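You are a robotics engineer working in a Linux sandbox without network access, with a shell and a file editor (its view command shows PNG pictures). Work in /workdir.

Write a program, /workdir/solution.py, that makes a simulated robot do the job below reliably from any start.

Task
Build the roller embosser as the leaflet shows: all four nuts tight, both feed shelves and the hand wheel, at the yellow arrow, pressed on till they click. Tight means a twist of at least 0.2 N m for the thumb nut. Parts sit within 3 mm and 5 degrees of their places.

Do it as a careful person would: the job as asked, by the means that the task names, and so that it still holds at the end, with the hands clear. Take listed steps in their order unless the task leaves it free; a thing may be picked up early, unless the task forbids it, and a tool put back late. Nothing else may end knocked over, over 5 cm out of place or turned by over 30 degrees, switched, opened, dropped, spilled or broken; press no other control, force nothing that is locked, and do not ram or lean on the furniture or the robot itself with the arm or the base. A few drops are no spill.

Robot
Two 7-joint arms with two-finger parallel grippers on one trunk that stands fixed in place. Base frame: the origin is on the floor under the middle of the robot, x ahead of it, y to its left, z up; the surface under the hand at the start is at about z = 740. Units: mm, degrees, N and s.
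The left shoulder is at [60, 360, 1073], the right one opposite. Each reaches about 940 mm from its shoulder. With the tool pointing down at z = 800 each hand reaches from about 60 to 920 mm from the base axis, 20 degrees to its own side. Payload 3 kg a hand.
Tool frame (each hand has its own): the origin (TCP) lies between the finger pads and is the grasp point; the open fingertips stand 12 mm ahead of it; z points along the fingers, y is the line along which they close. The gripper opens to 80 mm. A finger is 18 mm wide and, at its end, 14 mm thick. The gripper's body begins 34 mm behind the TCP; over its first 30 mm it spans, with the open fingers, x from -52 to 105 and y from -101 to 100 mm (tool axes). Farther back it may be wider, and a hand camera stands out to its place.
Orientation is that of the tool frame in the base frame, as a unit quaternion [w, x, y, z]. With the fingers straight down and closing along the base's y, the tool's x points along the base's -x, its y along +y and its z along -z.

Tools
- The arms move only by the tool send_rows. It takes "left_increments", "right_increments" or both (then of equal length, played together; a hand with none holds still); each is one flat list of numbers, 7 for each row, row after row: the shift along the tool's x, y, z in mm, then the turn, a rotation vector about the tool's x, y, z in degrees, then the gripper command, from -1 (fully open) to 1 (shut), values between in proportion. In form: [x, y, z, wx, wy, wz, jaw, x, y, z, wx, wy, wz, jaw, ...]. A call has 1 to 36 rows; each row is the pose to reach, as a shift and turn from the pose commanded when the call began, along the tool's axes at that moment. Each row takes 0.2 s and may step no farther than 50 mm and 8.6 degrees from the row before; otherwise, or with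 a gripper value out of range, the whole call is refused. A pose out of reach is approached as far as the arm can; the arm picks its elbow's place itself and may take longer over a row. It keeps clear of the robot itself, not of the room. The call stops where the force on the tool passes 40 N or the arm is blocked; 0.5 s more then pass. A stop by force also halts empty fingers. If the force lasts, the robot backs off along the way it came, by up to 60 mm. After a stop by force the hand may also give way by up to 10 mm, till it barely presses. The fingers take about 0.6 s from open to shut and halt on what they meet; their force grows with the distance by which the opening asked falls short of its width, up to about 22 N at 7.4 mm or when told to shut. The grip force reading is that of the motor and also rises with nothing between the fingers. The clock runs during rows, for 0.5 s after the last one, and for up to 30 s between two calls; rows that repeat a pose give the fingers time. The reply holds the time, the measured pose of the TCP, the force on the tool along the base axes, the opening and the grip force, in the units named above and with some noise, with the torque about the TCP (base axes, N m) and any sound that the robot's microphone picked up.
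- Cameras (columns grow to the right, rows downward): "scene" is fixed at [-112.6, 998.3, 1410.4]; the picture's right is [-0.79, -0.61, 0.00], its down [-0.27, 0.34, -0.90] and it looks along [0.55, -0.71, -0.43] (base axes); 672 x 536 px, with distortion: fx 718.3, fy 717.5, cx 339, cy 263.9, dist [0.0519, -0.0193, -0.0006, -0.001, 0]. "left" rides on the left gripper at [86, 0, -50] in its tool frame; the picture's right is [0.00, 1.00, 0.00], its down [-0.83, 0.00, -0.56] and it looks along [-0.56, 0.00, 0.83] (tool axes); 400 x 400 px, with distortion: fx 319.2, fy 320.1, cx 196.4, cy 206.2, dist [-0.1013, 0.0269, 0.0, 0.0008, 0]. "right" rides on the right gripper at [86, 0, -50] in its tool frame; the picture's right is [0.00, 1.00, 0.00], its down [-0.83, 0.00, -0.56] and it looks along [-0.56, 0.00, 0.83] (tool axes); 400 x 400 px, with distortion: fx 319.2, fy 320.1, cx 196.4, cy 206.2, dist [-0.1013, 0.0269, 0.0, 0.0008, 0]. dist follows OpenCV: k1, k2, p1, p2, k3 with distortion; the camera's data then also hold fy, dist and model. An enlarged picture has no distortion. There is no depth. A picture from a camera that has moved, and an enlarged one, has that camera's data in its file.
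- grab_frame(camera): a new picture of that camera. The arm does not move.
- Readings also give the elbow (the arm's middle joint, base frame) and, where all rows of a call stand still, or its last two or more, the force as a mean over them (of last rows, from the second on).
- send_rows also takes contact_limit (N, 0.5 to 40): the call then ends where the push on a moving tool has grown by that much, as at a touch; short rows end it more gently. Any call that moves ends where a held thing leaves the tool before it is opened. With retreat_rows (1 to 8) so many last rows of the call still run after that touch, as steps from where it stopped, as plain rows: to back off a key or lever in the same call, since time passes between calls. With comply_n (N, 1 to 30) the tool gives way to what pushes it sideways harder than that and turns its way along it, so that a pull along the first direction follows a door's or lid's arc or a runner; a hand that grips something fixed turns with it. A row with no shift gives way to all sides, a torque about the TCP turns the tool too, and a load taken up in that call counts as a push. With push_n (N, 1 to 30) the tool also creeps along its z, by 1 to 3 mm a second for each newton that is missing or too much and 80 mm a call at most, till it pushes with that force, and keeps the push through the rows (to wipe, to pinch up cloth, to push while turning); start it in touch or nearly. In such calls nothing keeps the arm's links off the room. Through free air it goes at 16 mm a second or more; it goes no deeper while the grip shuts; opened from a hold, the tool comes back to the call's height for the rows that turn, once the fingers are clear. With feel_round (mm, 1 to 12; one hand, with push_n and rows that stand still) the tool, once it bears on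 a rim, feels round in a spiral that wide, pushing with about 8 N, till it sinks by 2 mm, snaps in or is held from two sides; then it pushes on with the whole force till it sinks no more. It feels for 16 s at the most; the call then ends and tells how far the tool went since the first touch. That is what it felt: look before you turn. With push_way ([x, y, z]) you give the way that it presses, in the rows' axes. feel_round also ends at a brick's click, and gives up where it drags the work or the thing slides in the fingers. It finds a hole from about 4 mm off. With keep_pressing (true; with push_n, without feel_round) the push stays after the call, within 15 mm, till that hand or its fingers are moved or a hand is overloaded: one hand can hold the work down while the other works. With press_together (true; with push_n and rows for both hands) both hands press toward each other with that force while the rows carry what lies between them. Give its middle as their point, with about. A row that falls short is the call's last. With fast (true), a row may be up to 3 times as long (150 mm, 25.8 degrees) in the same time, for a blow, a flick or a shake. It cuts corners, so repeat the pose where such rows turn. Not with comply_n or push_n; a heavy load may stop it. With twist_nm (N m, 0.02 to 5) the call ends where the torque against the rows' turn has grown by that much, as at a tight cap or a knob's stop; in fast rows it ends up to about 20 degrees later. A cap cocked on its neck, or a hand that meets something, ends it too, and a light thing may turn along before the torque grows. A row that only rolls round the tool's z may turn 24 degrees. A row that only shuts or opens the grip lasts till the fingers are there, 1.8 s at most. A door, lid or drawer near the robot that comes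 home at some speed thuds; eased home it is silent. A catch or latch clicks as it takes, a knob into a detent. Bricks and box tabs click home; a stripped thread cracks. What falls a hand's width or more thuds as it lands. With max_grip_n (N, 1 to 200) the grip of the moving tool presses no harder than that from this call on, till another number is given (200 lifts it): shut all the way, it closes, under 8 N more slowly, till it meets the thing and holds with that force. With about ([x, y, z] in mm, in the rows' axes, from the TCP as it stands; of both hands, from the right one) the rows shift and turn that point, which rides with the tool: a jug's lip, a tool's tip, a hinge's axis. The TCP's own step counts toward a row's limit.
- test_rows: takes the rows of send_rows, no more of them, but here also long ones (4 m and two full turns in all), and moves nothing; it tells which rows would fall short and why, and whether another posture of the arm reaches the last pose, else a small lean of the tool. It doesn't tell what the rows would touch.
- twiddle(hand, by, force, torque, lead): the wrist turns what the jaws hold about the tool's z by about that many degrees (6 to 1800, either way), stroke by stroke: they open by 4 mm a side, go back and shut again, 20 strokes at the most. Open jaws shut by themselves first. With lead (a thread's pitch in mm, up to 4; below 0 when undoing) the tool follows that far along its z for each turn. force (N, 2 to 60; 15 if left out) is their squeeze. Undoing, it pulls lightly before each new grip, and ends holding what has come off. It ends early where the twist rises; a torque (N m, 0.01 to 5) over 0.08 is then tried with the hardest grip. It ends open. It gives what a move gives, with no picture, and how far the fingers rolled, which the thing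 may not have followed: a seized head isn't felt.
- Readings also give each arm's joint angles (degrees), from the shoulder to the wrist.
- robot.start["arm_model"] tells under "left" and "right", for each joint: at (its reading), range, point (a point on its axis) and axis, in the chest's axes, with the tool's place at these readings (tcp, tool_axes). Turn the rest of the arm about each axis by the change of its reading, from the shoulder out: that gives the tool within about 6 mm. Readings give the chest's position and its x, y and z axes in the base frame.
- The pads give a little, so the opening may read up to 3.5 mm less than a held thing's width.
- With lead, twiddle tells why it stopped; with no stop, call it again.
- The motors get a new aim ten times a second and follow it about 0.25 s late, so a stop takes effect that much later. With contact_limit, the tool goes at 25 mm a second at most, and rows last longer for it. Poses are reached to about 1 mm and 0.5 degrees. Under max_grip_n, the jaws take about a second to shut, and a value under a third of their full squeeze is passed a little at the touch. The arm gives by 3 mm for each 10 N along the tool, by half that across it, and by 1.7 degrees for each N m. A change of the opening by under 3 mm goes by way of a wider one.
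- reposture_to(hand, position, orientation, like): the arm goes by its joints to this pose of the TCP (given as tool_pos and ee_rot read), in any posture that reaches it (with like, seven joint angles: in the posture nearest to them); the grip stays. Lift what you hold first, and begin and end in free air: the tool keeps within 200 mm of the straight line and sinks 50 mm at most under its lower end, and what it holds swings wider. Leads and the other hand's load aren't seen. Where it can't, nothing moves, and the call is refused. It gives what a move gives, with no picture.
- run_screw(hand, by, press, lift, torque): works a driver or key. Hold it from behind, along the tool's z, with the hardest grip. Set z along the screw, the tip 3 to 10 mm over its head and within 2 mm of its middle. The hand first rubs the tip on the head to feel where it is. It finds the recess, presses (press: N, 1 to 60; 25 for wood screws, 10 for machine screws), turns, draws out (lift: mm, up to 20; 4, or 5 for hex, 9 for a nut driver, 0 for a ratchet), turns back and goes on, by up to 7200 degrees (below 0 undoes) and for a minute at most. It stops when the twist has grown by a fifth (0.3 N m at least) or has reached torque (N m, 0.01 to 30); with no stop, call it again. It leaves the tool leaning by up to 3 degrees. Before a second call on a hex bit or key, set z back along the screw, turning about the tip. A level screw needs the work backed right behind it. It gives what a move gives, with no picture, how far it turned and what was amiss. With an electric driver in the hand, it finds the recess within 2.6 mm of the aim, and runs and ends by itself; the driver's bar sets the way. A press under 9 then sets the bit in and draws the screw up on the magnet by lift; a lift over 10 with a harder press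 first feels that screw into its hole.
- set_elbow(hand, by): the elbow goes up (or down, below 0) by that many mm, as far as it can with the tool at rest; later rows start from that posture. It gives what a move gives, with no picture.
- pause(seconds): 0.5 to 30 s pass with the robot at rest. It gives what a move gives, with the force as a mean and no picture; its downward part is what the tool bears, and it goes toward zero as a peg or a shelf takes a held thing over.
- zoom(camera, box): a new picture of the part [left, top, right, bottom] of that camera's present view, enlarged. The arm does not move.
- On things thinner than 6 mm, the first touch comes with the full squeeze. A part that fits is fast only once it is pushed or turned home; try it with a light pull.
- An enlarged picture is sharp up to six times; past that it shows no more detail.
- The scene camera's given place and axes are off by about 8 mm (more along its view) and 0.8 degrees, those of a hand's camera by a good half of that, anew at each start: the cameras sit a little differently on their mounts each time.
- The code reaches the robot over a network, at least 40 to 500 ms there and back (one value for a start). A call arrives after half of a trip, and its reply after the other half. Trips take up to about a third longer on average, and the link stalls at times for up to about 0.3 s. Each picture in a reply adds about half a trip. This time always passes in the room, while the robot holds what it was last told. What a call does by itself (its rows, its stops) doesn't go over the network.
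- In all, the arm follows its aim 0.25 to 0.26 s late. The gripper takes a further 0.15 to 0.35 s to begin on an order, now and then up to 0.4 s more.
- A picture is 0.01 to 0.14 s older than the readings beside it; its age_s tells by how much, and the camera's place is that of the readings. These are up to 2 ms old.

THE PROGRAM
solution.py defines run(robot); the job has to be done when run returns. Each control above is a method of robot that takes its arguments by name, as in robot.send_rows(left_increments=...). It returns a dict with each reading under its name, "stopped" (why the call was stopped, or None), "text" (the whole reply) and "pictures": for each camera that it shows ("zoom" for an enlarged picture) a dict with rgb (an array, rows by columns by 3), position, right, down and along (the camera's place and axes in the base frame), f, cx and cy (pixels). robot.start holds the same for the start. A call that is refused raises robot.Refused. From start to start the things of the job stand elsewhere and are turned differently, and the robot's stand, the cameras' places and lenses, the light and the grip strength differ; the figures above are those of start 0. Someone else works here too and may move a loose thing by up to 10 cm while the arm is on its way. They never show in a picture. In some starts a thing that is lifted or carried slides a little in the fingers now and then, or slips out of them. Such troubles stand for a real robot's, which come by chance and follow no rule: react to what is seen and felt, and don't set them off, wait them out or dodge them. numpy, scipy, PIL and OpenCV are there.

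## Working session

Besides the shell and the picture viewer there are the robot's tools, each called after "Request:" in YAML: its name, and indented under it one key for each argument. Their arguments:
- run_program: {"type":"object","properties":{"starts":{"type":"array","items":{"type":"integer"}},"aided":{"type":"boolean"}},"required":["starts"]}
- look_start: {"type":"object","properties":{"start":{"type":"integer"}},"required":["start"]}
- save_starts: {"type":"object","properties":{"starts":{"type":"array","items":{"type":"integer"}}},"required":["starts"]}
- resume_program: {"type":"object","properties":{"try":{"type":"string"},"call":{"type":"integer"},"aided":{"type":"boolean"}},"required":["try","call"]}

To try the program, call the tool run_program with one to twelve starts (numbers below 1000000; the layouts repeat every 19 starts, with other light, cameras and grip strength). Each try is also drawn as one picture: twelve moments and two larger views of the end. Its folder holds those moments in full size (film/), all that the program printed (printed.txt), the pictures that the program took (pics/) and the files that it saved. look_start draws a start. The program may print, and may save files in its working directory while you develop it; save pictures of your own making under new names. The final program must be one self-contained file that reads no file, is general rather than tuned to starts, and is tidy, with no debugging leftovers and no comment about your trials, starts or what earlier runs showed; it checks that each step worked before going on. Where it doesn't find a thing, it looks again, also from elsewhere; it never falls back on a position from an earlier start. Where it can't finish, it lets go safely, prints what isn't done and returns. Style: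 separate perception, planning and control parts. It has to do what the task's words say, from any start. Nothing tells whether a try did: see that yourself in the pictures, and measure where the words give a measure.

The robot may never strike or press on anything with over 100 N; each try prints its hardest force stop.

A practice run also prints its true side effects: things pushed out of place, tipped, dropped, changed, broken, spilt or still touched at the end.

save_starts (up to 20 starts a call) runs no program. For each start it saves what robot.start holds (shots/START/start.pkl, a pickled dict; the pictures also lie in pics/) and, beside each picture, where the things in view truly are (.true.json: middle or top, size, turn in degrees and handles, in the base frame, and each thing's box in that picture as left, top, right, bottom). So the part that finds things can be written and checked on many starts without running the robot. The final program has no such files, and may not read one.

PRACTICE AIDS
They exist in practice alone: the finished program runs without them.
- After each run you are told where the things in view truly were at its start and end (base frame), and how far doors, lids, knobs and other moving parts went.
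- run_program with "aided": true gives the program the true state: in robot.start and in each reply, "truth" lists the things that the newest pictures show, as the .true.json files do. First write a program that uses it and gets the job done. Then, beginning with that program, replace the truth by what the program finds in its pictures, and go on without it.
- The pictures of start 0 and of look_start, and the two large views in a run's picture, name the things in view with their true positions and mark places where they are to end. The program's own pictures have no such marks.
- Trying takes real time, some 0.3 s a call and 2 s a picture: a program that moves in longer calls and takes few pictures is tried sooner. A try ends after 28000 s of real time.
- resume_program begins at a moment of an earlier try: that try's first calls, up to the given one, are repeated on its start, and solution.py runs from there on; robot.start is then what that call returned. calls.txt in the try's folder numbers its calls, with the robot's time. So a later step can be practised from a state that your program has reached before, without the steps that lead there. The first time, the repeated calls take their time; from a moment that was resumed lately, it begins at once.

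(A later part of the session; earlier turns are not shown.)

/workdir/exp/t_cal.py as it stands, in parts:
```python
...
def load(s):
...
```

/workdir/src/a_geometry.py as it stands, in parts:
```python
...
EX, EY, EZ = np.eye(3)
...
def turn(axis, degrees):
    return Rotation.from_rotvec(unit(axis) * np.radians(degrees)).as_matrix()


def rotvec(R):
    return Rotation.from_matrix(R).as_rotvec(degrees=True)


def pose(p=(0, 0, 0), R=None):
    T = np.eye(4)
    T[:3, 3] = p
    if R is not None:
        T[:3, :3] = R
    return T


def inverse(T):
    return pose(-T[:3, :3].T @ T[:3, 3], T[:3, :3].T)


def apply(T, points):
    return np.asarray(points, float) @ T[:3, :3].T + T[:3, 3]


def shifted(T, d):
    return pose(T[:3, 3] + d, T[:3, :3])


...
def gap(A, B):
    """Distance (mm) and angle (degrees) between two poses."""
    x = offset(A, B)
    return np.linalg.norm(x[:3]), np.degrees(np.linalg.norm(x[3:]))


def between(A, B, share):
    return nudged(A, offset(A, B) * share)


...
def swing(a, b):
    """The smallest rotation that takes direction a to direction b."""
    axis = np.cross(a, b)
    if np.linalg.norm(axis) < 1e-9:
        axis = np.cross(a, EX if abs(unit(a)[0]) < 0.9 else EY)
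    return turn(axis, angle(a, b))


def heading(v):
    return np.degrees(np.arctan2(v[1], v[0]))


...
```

```bash
cd /workdir && cat exp/t_cal.py exp/data.py exp/sheet.py exp/lib1.py; cat solution.py
```

```text
from data import *
from c_vision import *
import time
NOM=pose((86,0,-50),np.c_[[0,1,0],[-.8268,0,-.5625],[-.5625,0,.8268]])
H80=hand_shape(80)
def mkpic(d,cam,op=80):
    p=Picture(d,cam); tool=p.reported@inverse(NOM); p.fingers=[s.moved(tool) for s in hand_shape(op).solids[:6]]; return p
def overlay(p,items,z=2):
    im=cv2.resize(p.rgb,None,fx=z,fy=z,interpolation=cv2.INTER_CUBIC)
    for sh,X in items:
        m=Match(p,sh,X,.6)
        if m.count:
            for u,w in zip(p.project(apply(X,m.local))[0],m.agreement()): cv2.circle(im,tuple(int(round(((x+.5)*z-.5)*8)) for x in u),7,(0,255,0) if w>.4 else (255,0,0),-1,cv2.LINE_AA,3)
    return im
def load(s):
    L=pickle.load(open(f'/workdir/runs/007_start{s}/log.pkl','rb')); cams={'left':Camera(),'right':Camera()}; P={h:[mkpic(l['pic'],cams[h]) for l in L if l['tag']=='survey' and l['hand']==h] for h in cams}
    tb=tpose([t for t in allT[s] if tkind(t)=='base'][0]); st=Stencil(SHAPES['base'],np.eye(3))
    for h in cams:
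        cams[h].balance(P[h]); sight=[]; t=time.time()
        for p in (P[h][:3] if h=='right' else P[h][3:]):
            c=Sweep([p],tb[:3,3]-40,tb[:3,3]+40); F=[c.search(st,'base',np.arange(a,a+180,3),[740],1) for a in(0,180)]
            F=[fit(SHAPES['base'],f[0][1],[p],stiffness(8,(.5,.5,5)))+(f[0][0],) for f in F if f]; F.sort(key=lambda f:-f[1])
            if __name__=='__main__': print([(round(f[1],2),round(f[2],2),round(heading(f[0][:,0]))) for f in F])
            if F and F[0][1]>.4: sight.append((p,F[0][0]))
        b0=pose((*sight[0][1][:2,3],740),turn(EZ,heading(sight[0][1][:,0])))
        b,q=calibrate(cams[h],sight,b0,1.0)
        if __name__=='__main__': print(s,h,cams[h].cast.round(2),b[:3,3].round(2),round(heading(b[:,0]),2),tb[:3,3],round(q,2),cams[h].error[:3,3].round(2),rotvec(cams[h].error[:3,:3]).round(2),round(time.time()-t,1))
    return P,b
if __name__=='__main__':
    for s in (0,2,6,14): P,b=load(s)
    im=P['left'][5].rgb*P['left'][5].open_view()[...,None]*.6+P['left'][5].rgb*.4
    sheet([overlay(P['left'][4],[(SHAPES['base'],b)]),im.astype(np.uint8)],2,'/workdir/tmp/s.png',600)
import sys,pickle,glob,json; sys.path.insert(0,'/workdir/src'); sys.path.insert(0,'/workdir/exp')
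from b_parts import *
from sheet import sheet
allT=pickle.load(open('/workdir/tmp/allT.pkl','rb'))
KN={'embosser':'base','black':'black','white':'white','red':'red','grey':'grey','pink':'pink','cream':'shelf','bridge':'bridge','thumb':'nut'}
def tkind(t): return KN[t['name'].split()[0]]
def tpose(t):
    k=tkind(t); c=np.array(t['centre'],float); R=turn(EZ,t['yaw'])
    if k=='base': c[2]=740
    if k in('grey','pink'):
        R=turn(EZ,t['yaw']+90)
        if k=='pink': c=c-R[:,0]*11
    if k=='bridge': c[2]-=10
    return pose(c,R)
import pickle,sys,cv2,numpy as np
def sheet(ims,cols,out,size=400):
    ims=[cv2.resize(i,(size,int(size*i.shape[0]/i.shape[1])),interpolation=cv2.INTER_AREA if i.shape[1]>size else cv2.INTER_CUBIC) for i in ims]
    H=max(i.shape[0] for i in ims); ims=[np.pad(i,((0,H-i.shape[0]),(0,0),(0,0))) for i in ims]
    while len(ims)%cols: ims.append(ims[0]*0)
    cv2.imwrite(out,np.vstack([np.hstack(ims[i:i+cols]) for i in range(0,len(ims),cols)])[:,:,::-1])
if __name__=='__main__':
    L=pickle.load(open(sys.argv[1],'rb')); tags=sys.argv[2].split(',')
    sheet([l['pic']['rgb'] for l in L if l['tag'] in tags],int(sys.argv[3]),'tmp/s.png',int(sys.argv[4]) if len(sys.argv)>4 else 400)
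def brief(r,h):
    return f"{h} pos {r[h+'_tool_pos']} F {r[h+'_wrist_force']} T {r[h+'_torque']} w {r[h+'_width']} g {r[h+'_grip_force']} stop {r['stopped']} " + ' | '.join(l for l in r['text'].split('\n') if not l.startswith(('left','right','chest','clock')))
class Rig2(Rig):
    def rows(s,h,rows,**kw):
        r=s.r.send_rows(**{h+'_increments':[float(x) for row in rows for x in row]},**kw); s.last=r; return r
    def go(s,h,p,R,jaw=None,step=45,settle=3,**kw):
        if jaw is not None: s.jaw[h]=jaw
        p0,R0=s.pose(h)
        d=R0.T@(np.array(p)-p0); w=Rot.from_matrix(R0.T@R).as_rotvec(degrees=True)
        n=int(max(1,np.ceil(np.linalg.norm(d)/step),np.ceil(np.linalg.norm(w)/8)))
        r=s.rows(h,[list(d*min(i,n)/n)+list(w*min(i,n)/n)+[s.jaw[h]] for i in range(1,n+1+settle)],**kw)
        p1,R1=s.pose(h)
        if r['stopped'] or np.linalg.norm(p1-p)>3: print('  GO',np.round(p,1),brief(r,h))
        return r
    def fine(s,h,p,R):
        for i in range(3):
            s.go(h,p,R); p1,R1=s.pose(h); e=np.linalg.norm(p1-p); a=np.linalg.norm(Rot.from_matrix(R1.T@R).as_rotvec(degrees=True))
            print('   fine',(p1-p).round(1),round(a,2))
            if e<.3 and a<.25: break
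    def grip(s,h,width,**kw):
        s.jaw[h]=1-width/40; r=s.rows(h,[[0]*6+[s.jaw[h]]]*3,**kw); print('  grip',brief(r,h)); return r
    def up(s,h,z):
        p,R=s.pose(h); p[2]=z; return s.go(h,p,R,settle=0)
    def pick(s,h,p,yaw,op,R=None):
        R=Rz(yaw)@D if R is None else R; p=np.array(p,float)
        s.up(h,930); s.go(h,[p[0],p[1],930],R,jaw=1-op/40); s.fine(h,p+[0,0,40],R); s.go(h,p,R,step=15,contact_limit=10); s.grip(h,0); r=s.up(h,930); print('  lifted',brief(r,h))
B=np.array([584.9,13.4,740]); RB=Rz(-89.07)
def W(*p): return B+RB@np.array(p,float)
def near(y,ref=0,per=180): return (y-ref+per/2)%per-per/2+ref
import numpy as np, cv2, pickle, json
from scipy.spatial.transform import Rotation as Rot
def qR(q): return Rot.from_quat([q[1],q[2],q[3],q[0]]).as_matrix()
def Rz(a): return Rot.from_euler('z',a,degrees=True).as_matrix()
def Ry(a): return Rot.from_euler('y',a,degrees=True).as_matrix()
def Rx(a): return Rot.from_euler('x',a,degrees=True).as_matrix()
D=np.diag([-1.,1,-1])
CAM=np.array([86,0,-50.]); ALONG=np.array([-.5625,0,.8268])
class Rig:
    def __init__(s,robot):
        s.r=robot; st=robot.start; s.last=st; s.log=[]
        s.jaw={'left':-1,'right':-1}
    def pose(s,h): return np.array(s.last[h+'_tool_pos']),qR(s.last[h+'_ee_rot'])
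    def move(s,h,p,R,jaw=None,step=45,**kw):
        if jaw is not None: s.jaw[h]=jaw
        p0,R0=s.pose(h)
        d=R0.T@(np.array(p)-p0); w=Rot.from_matrix(R0.T@R).as_rotvec(degrees=True)
        n=int(max(1,np.ceil(np.linalg.norm(d)/step),np.ceil(np.linalg.norm(w)/8)))
        rows=[]
        for i in range(1,n+1): rows+=list(d*i/n)+list(w*i/n)+[s.jaw[h]]
        r=s.r.send_rows(**{h+'_increments':[float(x) for x in rows]},**kw); s.last=r
        p1,R1=s.pose(h)
        if r['stopped'] or np.linalg.norm(p1-p)>4: print('MOVE',h,np.round(p),p1,r['stopped'])
        return r
    def snap(s,h,tag,target=None,size=None):
        if target is None: r=s.r.grab_frame(camera=h); P=r['pictures'][h]
        else:
            p,R=s.pose(h); v=R.T@(np.array(target)-p)-CAM
            z=v@ALONG; x=v[1]/z; y=v@np.array([-.8268,0,-.5625])/z; k=1-.1013*(x*x+y*y)+.0269*(x*x+y*y)**2
            u,w=196.4+319.2*x*k,206.2+320.1*y*k; hs=min(200,max(33,319*size/2/z))
            u=np.clip(u,hs,400-hs); w=np.clip(w,hs,400-hs)
            r=s.r.zoom(camera=h,box=[int(u-hs),int(w-hs),int(u-hs)+int(2*hs),int(w-hs)+int(2*hs)]); P=r['pictures']['zoom']
        s.log.append(dict(tag=tag,hand=h,pic=P,read={k:v for k,v in s.last.items() if k not in('pictures','text','truth','arm_model')},truth=r.get('truth')))
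        return P
    def view(s,h,T,dist,yaw,tilt):
        R=Rz(yaw)@Ry(tilt)@D
        s.move(h,np.array(T)-R@(CAM+ALONG*dist),R)
    def save(s,name='log.pkl'): pickle.dump(s.log,open(name,'wb'))
def brief(r,h):
    return f"{h} pos {r[h+'_tool_pos']} F {r[h+'_wrist_force']} T {r[h+'_torque']} w {r[h+'_width']} g {r[h+'_grip_force']} stop {r['stopped']} " + ' | '.join(l for l in r['text'].split('\n') if not l.startswith(('left','right','chest','clock')))
class Rig2(Rig):
    def rows(s,h,rows,**kw):
        r=s.r.send_rows(**{h+'_increments':[float(x) for row in rows for x in row]},**kw); s.last=r; return r
    def go(s,h,p,R,jaw=None,step=45,settle=3,**kw):
        if jaw is not None: s.jaw[h]=jaw
        p0,R0=s.pose(h)
        d=R0.T@(np.array(p)-p0); w=Rot.from_matrix(R0.T@R).as_rotvec(degrees=True)
        n=int(max(1,np.ceil(np.linalg.norm(d)/step),np.ceil(np.linalg.norm(w)/8)))
        r=s.rows(h,[list(d*min(i,n)/n)+list(w*min(i,n)/n)+[s.jaw[h]] for i in range(1,n+1+settle)],**kw)
        p1,R1=s.pose(h)
        if r['stopped'] or np.linalg.norm(p1-p)>3: print('  GO',np.round(p,1),brief(r,h))
        return r
    def fine(s,h,p,R):
        for i in range(3):
            s.go(h,p,R); p1,R1=s.pose(h); e=np.linalg.norm(p1-p); a=np.linalg.norm(Rot.from_matrix(R1.T@R).as_rotvec(degrees=True))
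            print('   fine',(p1-p).round(1),round(a,2))
            if e<.3 and a<.25: break
    def grip(s,h,width,**kw):
        s.jaw[h]=1-width/40; r=s.rows(h,[[0]*6+[s.jaw[h]]]*3,**kw); print('  grip',brief(r,h)); return r
    def up(s,h,z):
        p,R=s.pose(h); p[2]=z; return s.go(h,p,R,settle=0)
    def pick(s,h,p,yaw,op,R=None):
        R=Rz(yaw)@D if R is None else R; p=np.array(p,float)
        s.up(h,930); s.go(h,[p[0],p[1],930],R,jaw=1-op/40); s.fine(h,p+[0,0,40],R); s.go(h,p,R,step=15,contact_limit=10); s.grip(h,0); r=s.up(h,930); print('  lifted',brief(r,h))
B=np.array([584.9,13.4,740]); RB=Rz(-89.07)
def W(*p): return B+RB@np.array(p,float)
def near(y,ref=0,per=180): return (y-ref+per/2)%per-per/2+ref
def run(robot):
    import time,os
    t=time.time(); c=time.process_time(); a=np.random.rand(300,400).astype(np.float32); b=a.copy()
    for i in range(20000): b+=a
    print('cpu',os.cpu_count(),time.time()-t,time.process_time()-c)
    g=Rig2(robot); h='left'
    g.go('right',[400,-600,1080],D)
    g.go(h,[560,0,900],D,settle=0); o=[g.pose(h)[0]]
    for i in range(5): g.last=robot.pause(seconds=.5); o.append(g.pose(h)[0])
    print('pause',(np.array(o)-[560,0,900]).round(1).tolist()); o=[]
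    for i in range(4): g.rows(h,[[0]*6+[-1]]); o.append(g.pose(h)[0])
    print('zero',(np.array(o)-[560,0,900]).round(1).tolist())
    for d in ([.4,0,0],[-.4,0,0],[0,.4,0],[0,0,-.8],[0,1.5,0],[0,-1.5,0]):
        o=[]; p0=g.pose(h)[0]
        for i in range(3):
            g.rows(h,[list(D.T@d)+[0,0,0,-1]]*2); p=g.pose(h)[0]; o.append(p-p0); p0=p
        print(d,np.round(o,1).tolist())
    for n in (5,12):
        p0=g.pose(h)[0]; g.rows(h,[[0,0,25*min(i,n)/n,0,0,0,-1] for i in range(1,n+3)]); a=g.pose(h)[0]-p0
        g.rows(h,[[0,0,-25*min(i,n)/n,0,0,0,-1] for i in range(1,n+3)]); print('downup',a.round(1),(g.pose(h)[0]-p0).round(1))
    r=robot.test_rows(left_increments=[-500,0,0,0,0,0,-1]); print({k:v for k,v in r.items() if k!='truth'})
    r=robot.test_rows(left_increments=[0,0,0,0,0,200,-1]); print(r['text'])
    t=g.last['clock']; r=g.rows(h,[[0,0,0,0,0,24*i,-1] for i in range(1,5)]); print(r['clock']-t,r['left_joint angles'],r['left_ee_rot'])
    t=r['clock']; r=g.rows(h,[[0,0,0,0,0,0,1]]); print(r['clock']-t,brief(r,h))
    t=r['clock']; r=g.rows(h,[[0,0,0,0,0,0,0]]); print(r['clock']-t,brief(r,h))
    r=robot.grab_frame(camera=h); print(list(r))
```

```bash
cd /workdir; tail -12 runs/006_start8/calls.txt | cut -c1-200; tail -30 runs/006_start8/printed.txt | cut -c1-260; python - <<'E'
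import pickle
T=pickle.load(open('tmp/allT.pkl','rb'))
for s in (8,2):
    print(s)
    for t in T[s]: print(t['name'],t['centre'],t.get('yaw'),t.get('size'),{k:v for k,v in t.items() if k not in('name','centre','yaw','size','box')})
E
```

```text
146 244.7 s grab_frame
147 246.0 s send_rows
148 247.4 s send_rows
149 248.2 s send_rows
150 249.8 s send_rows
151 252.9 s send_rows
152 254.3 s send_rows
153 255.7 s send_rows
154 257.2 s send_rows
155 258.6 s send_rows
156 260.0 s send_rows
157 261.2 s send_rows
  down left pos [625.8, 59.5, 826.5] F [-0.6, -1.5, 1.5] T [0.05, -0.02, -0.01] w 5.4 g 20.4 stop stopped in row 3 (left hand): the force on the tool passed its limit at 40 N (the readings are from after the stop); the commanded pose is now the measured one st
  grip left pos [625.8, 59.6, 826.6] F [0.6, 0.2, 0.6] T [-0.02, 0.03, 0.01] w 20.3 g 0.0 stop None stops so far: 1, the hardest at 40 N
  GO [632.2  14.2 810. ] left pos [633.5, 13.4, 815.5] F [0.1, 1.2, -0.3] T [0.01, 0.0, -0.01] w 0.0 g 14.7 stop stopped in row 13 (left hand): the force on the tool changed by as much as was asked; the commanded pose now lies on the row's line, as far along a
  touch left pos [633.5, 13.4, 815.5] F [0.1, 1.2, -0.3] T [0.01, 0.0, -0.01] w 0.0 g 14.7 stop stopped in row 13 (left hand): the force on the tool changed by as much as was asked; the commanded pose now lies on the row's line, as far along as the tool got he
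  press left pos [633.5, 13.6, 815.4] F [0.8, 0.7, 3.0] T [-0.02, 0.05, -0.17] w 0.0 g 14.3 stop None stops so far: 1, the hardest at 40 N
  press left pos [633.5, 13.6, 815.4] F [1.2, -0.2, 7.2] T [0.04, 0.12, -0.11] w 0.0 g 14.1 stop None stops so far: 1, the hardest at 40 N
  press left pos [633.5, 13.5, 815.4] F [-1.1, 2.2, 10.9] T [0.06, 0.17, -0.1] w 0.0 g 14.8 stop None stops so far: 1, the hardest at 40 N
  press left pos [633.5, 13.5, 815.4] F [-3.4, 3.1, 14.8] T [0.09, 0.16, -0.12] w 0.0 g 15.0 stop None stops so far: 1, the hardest at 40 N
  press left pos [633.5, 13.5, 815.4] F [-4.6, 2.3, 18.9] T [0.05, 0.21, -0.15] w 0.0 g 15.2 stop None stops so far: 1, the hardest at 40 N
  GO [633.5  13.5 930. ] left pos [632.5, 14.8, 919.0] F [-0.2, 0.5, -0.7] T [-0.02, 0.01, -0.03] w 0.0 g 14.9 stop None stops so far: 1, the hardest at 40 N
SHELF
   fine [-1.2  1.2 -0.8] 0.21
   fine [ 0.3 -0.4  0.4] 0.27
   fine [ 0.3 -0.5  0.4] 0.27
  grip left pos [537.0, 354.2, 815.2] F [-0.1, -0.1, -0.3] T [-0.02, 0.03, 0.01] w 5.6 g 21.2 stop None stops so far: 1, the hardest at 40 N
  lifted left pos [537.8, 355.3, 929.5] F [-0.6, 0.5, -1.1] T [0.02, 0.0, -0.01] w 5.5 g 20.7 stop None stops so far: 1, the hardest at 40 N
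   fine [0.3 1.7 1.8] 0.32
   fine [ 0.3 -1.2 -0.6] 0.34
   fine [0.1 0.2 0.3] 0.43
  GO [541.2  58.7 813. ] left pos [541.4, 58.9, 826.6] F [0.5, 0.8, 0.7] T [0.07, -0.03, -0.03] w 5.5 g 21.3 stop stopped in row 3 (left hand): the force on the tool changed by as much as was asked; the commanded pose now lies on the row's line, as far along a
  down left pos [541.4, 58.9, 826.6] F [0.5, 0.8, 0.7] T [0.07, -0.03, -0.03] w 5.5 g 21.3 stop stopped in row 3 (left hand): the force on the tool changed by as much as was asked; the commanded pose now lies on the row's line, as far along as the tool got sto
  grip left pos [541.3, 58.9, 826.6] F [-0.8, 0.3, -0.3] T [0.0, 0.0, 0.01] w 20.3 g 0.1 stop None stops so far: 1, the hardest at 40 N
  GO [537.6  12.6 810. ] left pos [537.3, 11.9, 822.1] F [-1.9, 0.4, 0.9] T [-0.04, -0.06, -0.07] w 0.1 g 14.9 stop stopped in row 12 (left hand): the force on the tool changed by as much as was asked; the commanded pose now lies on the row's line, as far alon
  touch left pos [537.3, 11.9, 822.1] F [-1.9, 0.4, 0.9] T [-0.04, -0.06, -0.07] w 0.1 g 14.9 stop stopped in row 12 (left hand): the force on the tool changed by as much as was asked; the commanded pose now lies on the row's line, as far along as the tool got
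  press left pos [537.0, 11.9, 820.3] F [-2.1, 0.5, 1.2] T [-0.01, -0.13, -0.03] w 0.1 g 14.9 stop None stops so far: 1, the hardest at 40 N
  press left pos [537.0, 12.0, 818.6] F [-4.8, 0.5, 4.7] T [0.08, -0.24, 0.12] w 0.1 g 15.0 stop None stops so far: 1, the hardest at 40 N
  press left pos [536.7, 12.1, 816.5] F [-4.4, 1.1, 2.8] T [0.04, -0.2, 0.14] w 0.1 g 14.5 stop None stops so far: 1, the hardest at 40 N
  press left pos [536.6, 12.3, 815.6] F [-4.9, 3.0, 5.1] T [0.1, -0.18, 0.16] w 0.1 g 15.0 stop None heard: snap | stops so far: 1, the hardest at 40 N
  press left pos [536.7, 12.3, 815.6] F [-6.1, 3.7, 9.6] T [0.14, -0.14, 0.14] w 0.1 g 14.9 stop None stops so far: 1, the hardest at 40 N
  GO [536.7  12.3 930. ] left pos [538.8, 13.1, 926.3] F [0.8, -1.1, 0.0] T [0.02, 0.02, 0.01] w 0.1 g 14.8 stop None stops so far: 1, the hardest at 40 N
8
embosser base [585.0, 14.0, 800.0] -89.0 [200.0, 150.0, 121.0] {'tilt': 0, 'foot_top_z': [740.0, 861.0]}
black foot block [595.0, 249.0, 766.0] 79.0 [20.0, 74.0, 36.0] {'tilt': 0, 'foot_top_z': [748.0, 784.0]}
white bearing block [681.0, 452.0, 755.0] 120.0 [20.0, 74.0, 30.0] {'tilt': 0, 'foot_top_z': [740.0, 770.0]}
red pressure block [839.0, 331.0, 746.0] 80.0 [20.0, 74.0, 12.0] {'tilt': 0, 'foot_top_z': [740.0, 752.0]}
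black foot block [720.0, 247.0, 766.0] 13.0 [20.0, 74.0, 36.0] {'tilt': 0, 'foot_top_z': [748.0, 784.0]}
white bearing block [730.0, 29.0, 755.0] 49.0 [20.0, 74.0, 30.0] {'tilt': 0, 'foot_top_z': [740.0, 770.0]}
red pressure block [815.0, 246.0, 746.0] 35.0 [20.0, 74.0, 12.0] {'tilt': 0, 'foot_top_z': [740.0, 752.0]}
grey rubber roller [459.0, -311.0, 767.0] -174.0 [30.0, 30.0, 183.0] {'tilt': 90, 'foot_top_z': [750.0, 784.0]}
pink star roller [525.0, -315.0, 767.0] -174.0 [30.0, 30.0, 205.0] {'tilt': 90, 'foot_top_z': [750.0, 784.0]}
bridge plate [690.0, -285.0, 762.0] -84.0 [184.0, 74.0, 28.0] {'tilt': 0, 'foot_top_z': [748.0, 776.0]}
cream feed shelf [447.0, 386.0, 773.0] 28.0 [98.0, 50.0, 66.0] {'tilt': 0, 'foot_top_z': [740.0, 806.0]}
cream feed shelf [583.0, 347.0, 781.0] 171.0 [98.0, 50.0, 66.0] {'tilt': 0, 'foot_top_z': [748.0, 814.0]}
thumb nut [698.0, 162.0, 756.0] 112.0 [26.0, 26.0, 16.0] {'tilt': 0, 'foot_top_z': [748.0, 764.0]}
thumb nut [648.0, 194.0, 756.0] -97.0 [26.0, 26.0, 16.0] {'tilt': 0, 'foot_top_z': [748.0, 764.0]}
thumb nut [568.0, 172.0, 756.0] -87.0 [26.0, 26.0, 16.0] {'tilt': 0, 'foot_top_z': [748.0, 764.0]}
thumb nut [504.0, 204.0, 756.0] 150.0 [26.0, 26.0, 16.0] {'tilt': 0, 'foot_top_z': [748.0, 764.0]}
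2
embosser base [490.0, 0.0, 800.0] -90.0 [200.0, 150.0, 121.0] {'tilt': 0, 'foot_top_z': [740.0, 861.0]}
black foot block [295.0, 344.0, 758.0] 173.0 [20.0, 74.0, 36.0] {'tilt': 0, 'foot_top_z': [740.0, 776.0]}
white bearing block [629.0, 307.0, 763.0] -18.0 [20.0, 74.0, 30.0] {'tilt': 0, 'foot_top_z': [748.0, 778.0]}
red pressure block [648.0, 19.0, 746.0] -35.0 [20.0, 74.0, 12.0] {'tilt': 0, 'foot_top_z': [740.0, 752.0]}
black foot block [363.0, 117.0, 763.0] 51.0 [20.0, 74.0, 36.0] {'tilt': 10, 'foot_top_z': [740.0, 786.0]}
white bearing block [537.0, 188.0, 763.0] -16.0 [20.0, 74.0, 30.0] {'tilt': 0, 'foot_top_z': [748.0, 778.0]}
red pressure block [608.0, 428.0, 746.0] 115.0 [20.0, 74.0, 12.0] {'tilt': 0, 'foot_top_z': [740.0, 752.0]}
grey rubber roller [356.0, -294.0, 767.0] -177.0 [30.0, 30.0, 183.0] {'tilt': 90, 'foot_top_z': [750.0, 784.0]}
pink star roller [422.0, -302.0, 767.0] -177.0 [30.0, 30.0, 205.0] {'tilt': 90, 'foot_top_z': [750.0, 784.0]}
bridge plate [592.0, -235.0, 762.0] -93.0 [184.0, 74.0, 28.0] {'tilt': 0, 'foot_top_z': [748.0, 776.0]}
cream feed shelf [377.0, 323.0, 781.0] -90.0 [98.0, 50.0, 66.0] {'tilt': 0, 'foot_top_z': [748.0, 814.0]}
cream feed shelf [481.0, 386.0, 777.0] 106.0 [98.0, 50.0, 66.0] {'tilt': 5, 'foot_top_z': [740.0, 814.0]}
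thumb nut [712.0, 294.0, 748.0] -22.0 [26.0, 26.0, 16.0] {'tilt': 0, 'foot_top_z': [740.0, 756.0]}
thumb nut [650.0, 160.0, 749.0] -114.0 [26.0, 26.0, 16.0] {'tilt': 10, 'foot_top_z': [738.0, 760.0]}
thumb nut [610.0, 228.0, 756.0] -116.0 [26.0, 26.0, 16.0] {'tilt': 0, 'foot_top_z': [748.0, 764.0]}
thumb nut [442.0, 175.0, 756.0] 90.0 [26.0, 26.0, 16.0] {'tilt': 0, 'foot_top_z': [748.0, 764.0]}
```

View /workdir/start0/pics/000_scene.png

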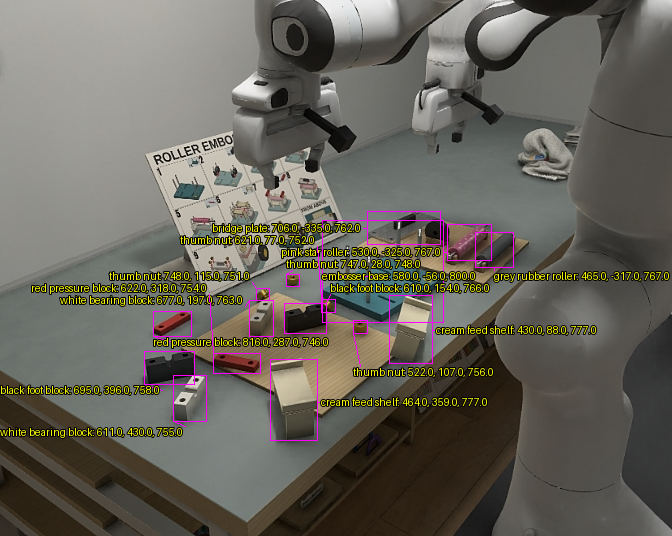

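```bash
cd /workdir && ls runs/006_start8 runs/006_start8/film; head -60 runs/006_start8/printed.txt | cut -c1-150 | grep -v fine | head -40; cat exp/m_parts2.py
```

```text
runs/006_start8:
calls.txt
film
film.png
log.pkl
pics
printed.txt
solution.py

runs/006_start8/film:
00_0s.png
01_20s.png
02_41s.png
03_61s.png
04_80s.png
05_100s.png
06_113s.png
07_134s.png
08_161s.png
09_189s.png
10_226s.png
11_261s.png
BLOCK [594.8, 249.5, 766]
  GO [594.8 249.5 776. ] left pos [596.1, 249.0, 778.9] F [0.7, 0.7, 5.3] T [0.42, -0.13, 0.07] w 39.8 g 0.0 stop None 
  grip left pos [596.2, 249.3, 778.9] F [-1.5, 0.4, 6.0] T [0.5, -0.22, 0.05] w 20.0 g 21.4 stop None 
  GO [596.2 249.3 930. ] left pos [596.0, 250.9, 927.0] F [0.3, 0.6, -0.2] T [0.0, 0.01, 0.02] w 0.0 g 16.6 stop stopped in row 4 (left hand): the hel
  lifted left pos [596.0, 250.9, 927.0] F [0.3, 0.6, -0.2] T [0.0, 0.01, 0.02] w 0.0 g 16.6 stop stopped in row 4 (left hand): the held thing left the
  GO [586.2 -66.6 930. ] left pos [595.8, 249.8, 927.3] F [0.0, -1.1, 0.6] T [0.05, -0.01, 0.01] w 0.0 g 16.6 stop stopped in row 1 (left hand): the h
  down left pos [586.6, -66.7, 829.8] F [-0.5, 0.4, 0.7] T [0.04, -0.01, -0.01] w 0.0 g 16.5 stop None 
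  grip left pos [586.6, -66.7, 829.8] F [-0.2, 0.6, -0.1] T [-0.03, -0.04, 0.02] w 30.0 g 0.1 stop None 
BLOCK [720, 247.3, 766]
  grip left pos [720.3, 248.3, 777.3] F [0.3, -0.3, -0.4] T [0.05, -0.02, -0.02] w 0.1 g 16.6 stop None 
  lifted left pos [721.8, 248.3, 928.6] F [-0.3, 1.1, -0.6] T [0.0, 0.03, 0.04] w 0.1 g 16.2 stop None 
  down left pos [582.0, 92.9, 829.9] F [0.0, 0.5, 0.6] T [-0.02, -0.01, 0.01] w 0.1 g 16.8 stop None 
  grip left pos [582.0, 92.9, 829.9] F [-0.5, 0.9, -0.5] T [0.0, -0.03, 0.03] w 29.7 g 0.0 stop None 
ROLLER [459.3, -310.8]
  grip right pos [458.6, -310.1, 769.9] F [0.9, -0.2, -0.4] T [0.04, 0.03, 0.01] w 29.5 g 21.3 stop None 
  lifted right pos [458.1, -311.4, 928.7] F [-0.2, 0.7, -2.1] T [0.04, 0.01, 0.0] w 29.4 g 20.9 stop None 
  down right pos [583.8, 13.4, 787.5] F [-0.1, 0.3, -2.3] T [0.03, -0.01, 0.01] w 29.4 g 20.8 stop None 
  grip right pos [583.8, 13.4, 787.5] F [0.7, 0.1, -0.6] T [0.0, -0.03, -0.01] w 42.5 g 0.1 stop None 
BLOCK [681, 451.9, 755]
  grip left pos [680.5, 452.1, 761.6] F [0.0, -0.9, 0.1] T [0.01, -0.02, -0.03] w 20.1 g 20.8 stop None 
  lifted left pos [680.3, 451.3, 928.8] F [0.2, -0.2, -1.7] T [-0.01, 0.02, 0.0] w 20.1 g 21.4 stop None 
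  GO [586.2 -66.6 930. ] left pos [589.1, -64.9, 930.0] F [-0.5, -0.1, -0.7] T [0.0, 0.02, -0.03] w 20.1 g 21.5 stop None 
  down left pos [585.9, -66.3, 830.8] F [0.9, -0.6, -0.3] T [0.0, -0.01, -0.02] w 20.1 g 21.4 stop None 
  grip left pos [585.9, -66.3, 830.8] F [0.3, 0.8, 0.1] T [0.0, -0.02, 0.01] w 29.7 g 0.0 stop None 
BLOCK [730.5, 29.2, 755]
  grip left pos [730.7, 29.5, 762.7] F [-0.6, 0.2, -0.3] T [-0.03, 0.0, -0.01] w 20.0 g 21.0 stop None 
  lifted left pos [730.1, 29.8, 929.4] F [0.5, -0.3, 0.7] T [-0.01, 0.0, 0.01] w 20.0 g 20.4 stop None 
  down left pos [583.2, 93.2, 829.8] F [-0.2, -0.7, -0.7] T [0.04, -0.05, -0.01] w 20.0 g 20.4 stop None 
  grip left pos [583.2, 93.2, 829.9] F [-0.5, 0.2, 1.7] T [-0.05, -0.02, 0.01] w 29.9 g 0.0 stop None 
ROLLER [524.3, -303.6]
from fit0 import *
L=pickle.load(open('/workdir/runs/005_start8/log.pkl','rb')); M=pickle.load(open('/workdir/tmp/M8.pkl','rb'))
def views(tag): return [V(l['pic'],l['hand']) for l in L if l['tag']==tag]
ims=[]; O=np.zeros(3)
def roller(p):
    s=Shape(2.0); s.cylinder(O,EX,p['R'],(-p['b'],p['b'])); s.cylinder(O,EX,p['r'],(p['b'],p['e1']),rims=(1,)); s.cylinder(O,EX,p['r'],(p['e0'],-p['b']),rims=(0,)); return s
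for n,c,e1 in(('grey',(459,-311,767),91.5),('pink',(524,-304,767),113.5)):
    vs=views(n); X=[pose(c,turn(EZ,-84))]; sh=dict(R=15,r=5,b=68,e0=-91.5,e1=e1); obs=[(v,0) for v in vs]
    bundle(roller,sh,[],obs,X,M,verbose=False,flat=(0,)); bundle(roller,sh,list(sh),obs,X,M,sigs=(5,4,3,3,2,2),flat=(0,)); ims.append(draw(vs[1]))
def bridge(p):
    s=Shape(2.0); s.block((-92,92),(-37,37),(-14,p['z'])); s.block((-p['hx'],p['hx']),(-p['hy'],p['hy']),(p['z'],p['hz']))
    for a in(1,-1):
        for b in(1,-1): s.circle(np.array((a*p['px'],b*p['py'],p['z'])),EZ,p['r'])
    return s
vs=views('bridge'); X=[pose((690,-285,762),turn(EZ,-84))]; sh=dict(z=-8,hx=35,hy=7,hz=14,px=80,py=26,r=5); obs=[(v,0) for v in vs]
bundle(bridge,sh,[],obs,X,M,verbose=False); bundle(bridge,sh,list(sh),obs,X,M,sigs=(5,4,3,3,2,2)); ims.append(draw(vs[1]))
def wheel(p):
    s=Shape(1.5); s.cylinder(O,EX,p['R'],(-p['t'],p['t'])); s.circle(EX*(p['t']+p['cz']),EX,p['c']); s.circle(-EX*p['t'],EX,p['b']); return s
vs=views('wheel'); X=[pose((602,-295,774),turn(EZ,-84))]; sh=dict(R=26,t=8.5,c=13,b=5,cz=.3); obs=[(v,0) for v in vs]
bundle(wheel,sh,[],obs,X,M,sigs=(40,30,20,20,12,12,8,5),flat=(0,)); bundle(wheel,sh,list(sh),obs,X,M,sigs=(8,5,4,3,3,2,2)); ims+=[draw(v) for v in vs]
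def nut(p):
    s=Shape(1.0); s.solids.append(prism(O,EZ,p['R'],(p['z'],8),12)); a=ring(EZ*8,EZ,p['R'],12); b=ring(EZ*p['z'],EZ,p['R'],12); s.outline(a); s.outline(b)
    for u,w in zip(a,b): s.line(u,w)
    s.circle(EZ*8,EZ,p['r']); return s
vs=views('thumb')[:3]; X=[pose((698,162,756),turn(EZ,112))]; sh=dict(R=13,z=-4,r=4); obs=[(v,0) for v in vs]
bundle(nut,sh,[],obs,X,M,sigs=(20,12,8,5),flat=(0,)); bundle(nut,sh,list(sh),obs,X,M,sigs=(8,5,4,3,3,2,2)); ims+=[draw(v) for v in vs[:2]]
sheet(ims,4,'/workdir/tmp/s.png',450)
```

View /workdir/runs/006_start8/film.png

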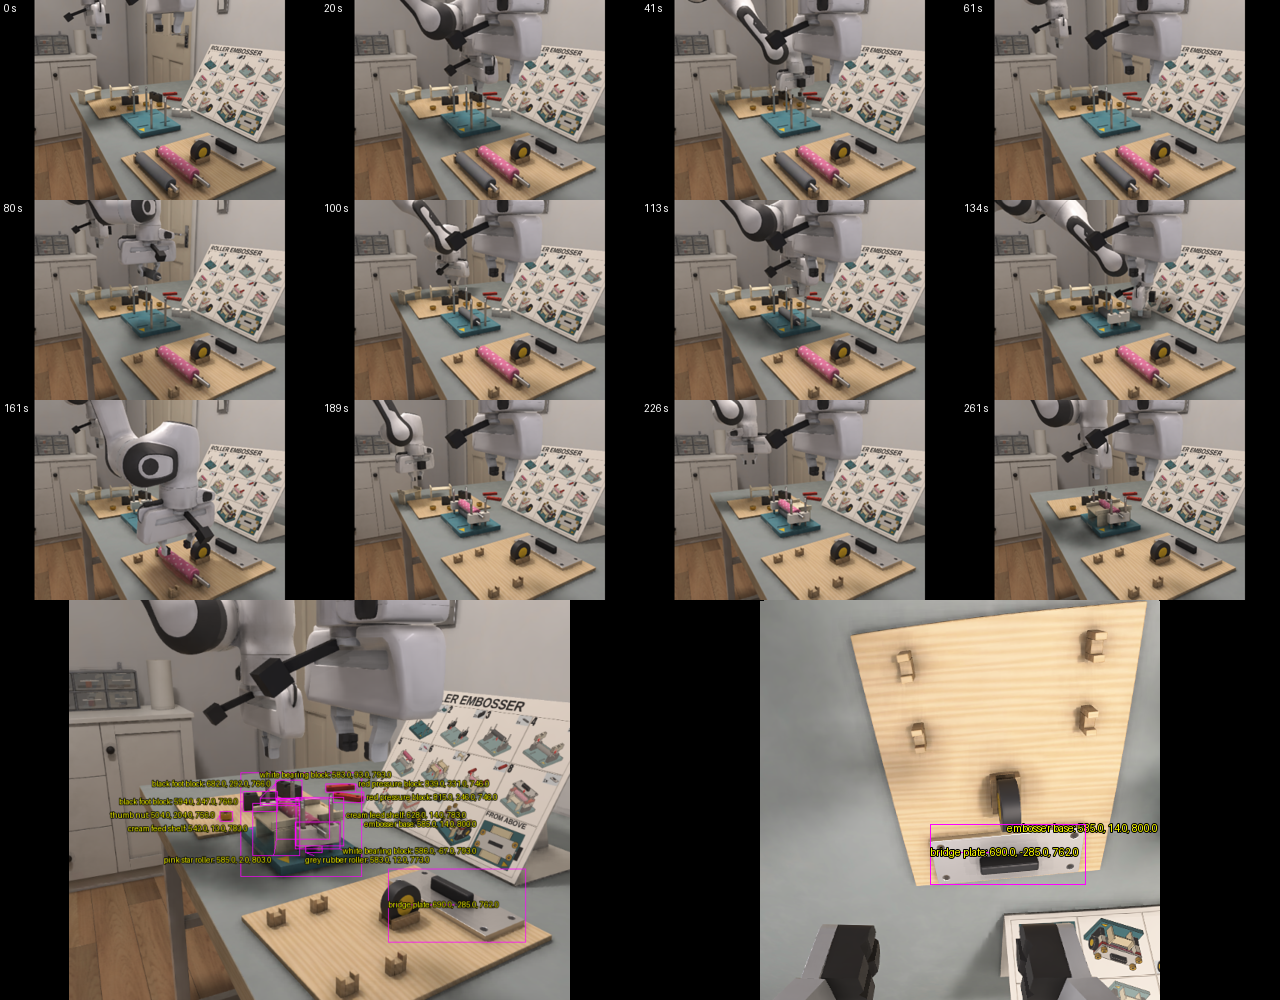

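```bash
cd /workdir && cat > exp/arm0.py <<'E'
DOWN=np.diag([-1.,1,-1])
def facing(yaw,tilt=0): return turn(EZ,yaw)@turn(EY,tilt)@DOWN
class Arm:
    def __init__(s,robot,side):
        s.robot,s.side=robot,side; s.sign=1 if side=='left' else -1; s.shoulder=np.array([60,360*s.sign,1073.]); s.read(robot.start); s.aim=s.tool; s.jaw=1-max(0,min(80,s.width))/40 if s.width>70 else (1 if robot.start[side+'_grip_force']>10 else 1-s.width/40)
    def read(s,r):
        w,x,y,z=r[s.side+'_ee_rot']; s.tool=pose(r[s.side+'_tool_pos'],Rotation.from_quat([x,y,z,w]).as_matrix()); s.width=r[s.side+'_width']; s.r=r
    def brief(s):
        r,h=s.r,s.side
        return f"t{r['clock']} {r[h+'_tool_pos']} F{r[h+'_wrist_force']} T{r[h+'_torque']} w{r[h+'_width']} g{r[h+'_grip_force']} {str(r.get('stopped'))[:70]} " + ' | '.join(l for l in r['text'].split('\n') if not l.startswith(('left','right','chest','clock','stopped','stops so')))[:300]
    def split(s,T):
        lean=swing(-EZ,T[:3,2]); yaw=heading(-(lean.T@T[:3,0])); az=heading(T[:3,3]-s.shoulder)
        roll=(s.sign*(yaw-az)+225)%360-225
        return np.r_[T[:3,3],rotvec(lean),az+s.sign*roll]
    def join(s,v): return pose(v[:3],Rotation.from_rotvec(v[3:6],degrees=True).as_matrix()@facing(v[6]))
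    def steps(s,goals,step):
        out=[]; a=s.split(s.aim)
        for g in goals:
            b=s.split(g); d=b-a; n=int(max(1,np.ceil(np.linalg.norm(d[:3])/step),np.ceil((np.linalg.norm(d[3:6])+abs(d[6]))/8.3)))
            out+=[s.join(a+d*i/n) for i in range(1,n+1)]; a=b
        return out
    def go(s,*goals,width=None,step=45,settle=2,**kw):
        if width is not None: s.jaw=1-width/40
        P=s.steps(goals,step); P+=[P[-1]]*settle
        while P:
            c,P=P[:36],P[36:]; inv=inverse(s.aim)
            rows=[float(x) for T in c for x in (*(inv@T)[:3,3],*rotvec((inv@T)[:3,:3]),s.jaw)]
            r=s.robot.send_rows(**{s.side+'_increments':rows},**kw); s.read(r); s.aim=c[-1]
            if r['stopped'] or 'push_n' in kw or 'comply_n' in kw: s.aim=s.tool; return r['stopped']
        if settle and np.linalg.norm(r[s.side+'_wrist_force'])<3.5:
            d=gap(s.aim,s.tool); s.aim=between(s.aim,s.tool,.25 if d[0]<3 and d[1]<2 else 1)
    def grip(s,width,**kw):
        s.jaw=1-width/40; r=s.robot.send_rows(**{s.side+'_increments':[0,0,0,0,0,0,s.jaw]},**kw); s.read(r)
    def up(s,z=930): return s.go(shifted(s.aim,(0,0,z-s.aim[2,3])),settle=0)
    def call(s,name,**kw):
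        r=getattr(s.robot,name)(**kw); s.read(r); s.aim=s.tool; return r
    def snap(s,box=None):
        return s.robot.zoom(camera=s.side,box=box) if box else s.robot.grab_frame(camera=s.side)
    def view(s,target,dist,yaw,tilt):
        R=facing(yaw,tilt); s.go(pose(np.array(target)-R@(np.array([86,0,-50])+np.array([-.5625,0,.8268])*dist),R),settle=3); return s.snap()
B=pose((584.9,13.4,740),turn(EZ,-89.07))
def near(y,ref=0,per=180): return (y-ref+per/2)%per-per/2+ref
def pick(a,p,yaw,op,R=None):
    T=pose(p,facing(yaw) if R is None else R)
    a.up(); a.go(shifted(T,(0,0,930-p[2])),shifted(T,(0,0,40)),width=op); a.go(T,step=15,contact_limit=10); a.grip(0); st=a.up(); print(' lifted',a.brief()); return a.width>2
def put(a,p,yaw,z0,op,lim=8):
    T=pose(apply(B,p),facing(yaw)); a.go(shifted(T,(0,0,930-T[2,3])),shifted(T,(0,0,z0)),settle=4); e=a.tool[:3,3]-T[:3,3]; a.go(T,step=5,contact_limit=lim); print(' put',e.round(1),a.brief()); a.grip(op); a.up()
E
cat > exp/m1.py <<'E'
def find(a,name,p):
    r=a.view([p[0],p[1],750],300,0,10); c=[t for t in r['truth'] if t['name'].startswith(name)]; t=min(c,key=lambda t:np.hypot(t['centre'][0]-p[0],t['centre'][1]-p[1])); return np.array(t['centre'],float),t['yaw']
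def run(robot):
    L,R=Arm(robot,'left'),Arm(robot,'right'); PL,PR=pose((400,520,1080),DOWN),pose((400,-520,1080),DOWN)
    R.go(PR,settle=0)
    def block(name,p,h,X,z):
        for k in range(3):
            c,y=find(L,name,p)
            if pick(L,c+(0,0,h/2-8 if h>12 else 8),near(y+90,-30),40): break
            L.grip(60)
        put(L,(X,0,z),-89.07+90,45 if h>12 else 30,30)
    def roller(c,z):
        L.go(PL,settle=0); pick(R,np.array(c),6-90,50); put(R,(0,0,z),-89.07,30,44); R.go(PR,settle=0)
    block('black',(595,249),36,80,90); block('black',(720,247),36,-80,90)
    roller((459,-311,770),48.5)
    block('white',(681,452),30,80,90); block('white',(730,29),30,-80,90)
    roller((524,-304,770),78.5)
    block('red',(839,331),12,80,104); block('red',(815,246),12,-80,104)
    L.go(PL,settle=0); pick(R,np.array((690,-285,769.)),-84,40); put(R,(0,0,114),-89.07,40,34)
    r=R.view(apply(B,(0,0,100)),250,0,10); print([(t['name'][:6],t['centre'],t['yaw']) for t in r['truth']])
    R.go(PR,settle=0)
    c,y=find(L,'thumb',(698,162)); pick(L,c+(0,0,6),near(y+15,0,30),40)
E
cat > mk.sh <<'E'
#!/bin/sh
cat "$@" | grep -v '# module$' > /workdir/solution.py
E
chmod +x mk.sh; ./mk.sh src/a_geometry.py exp/arm0.py exp/m1.py; python -c "import solution"
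```

```text
(no output)
```

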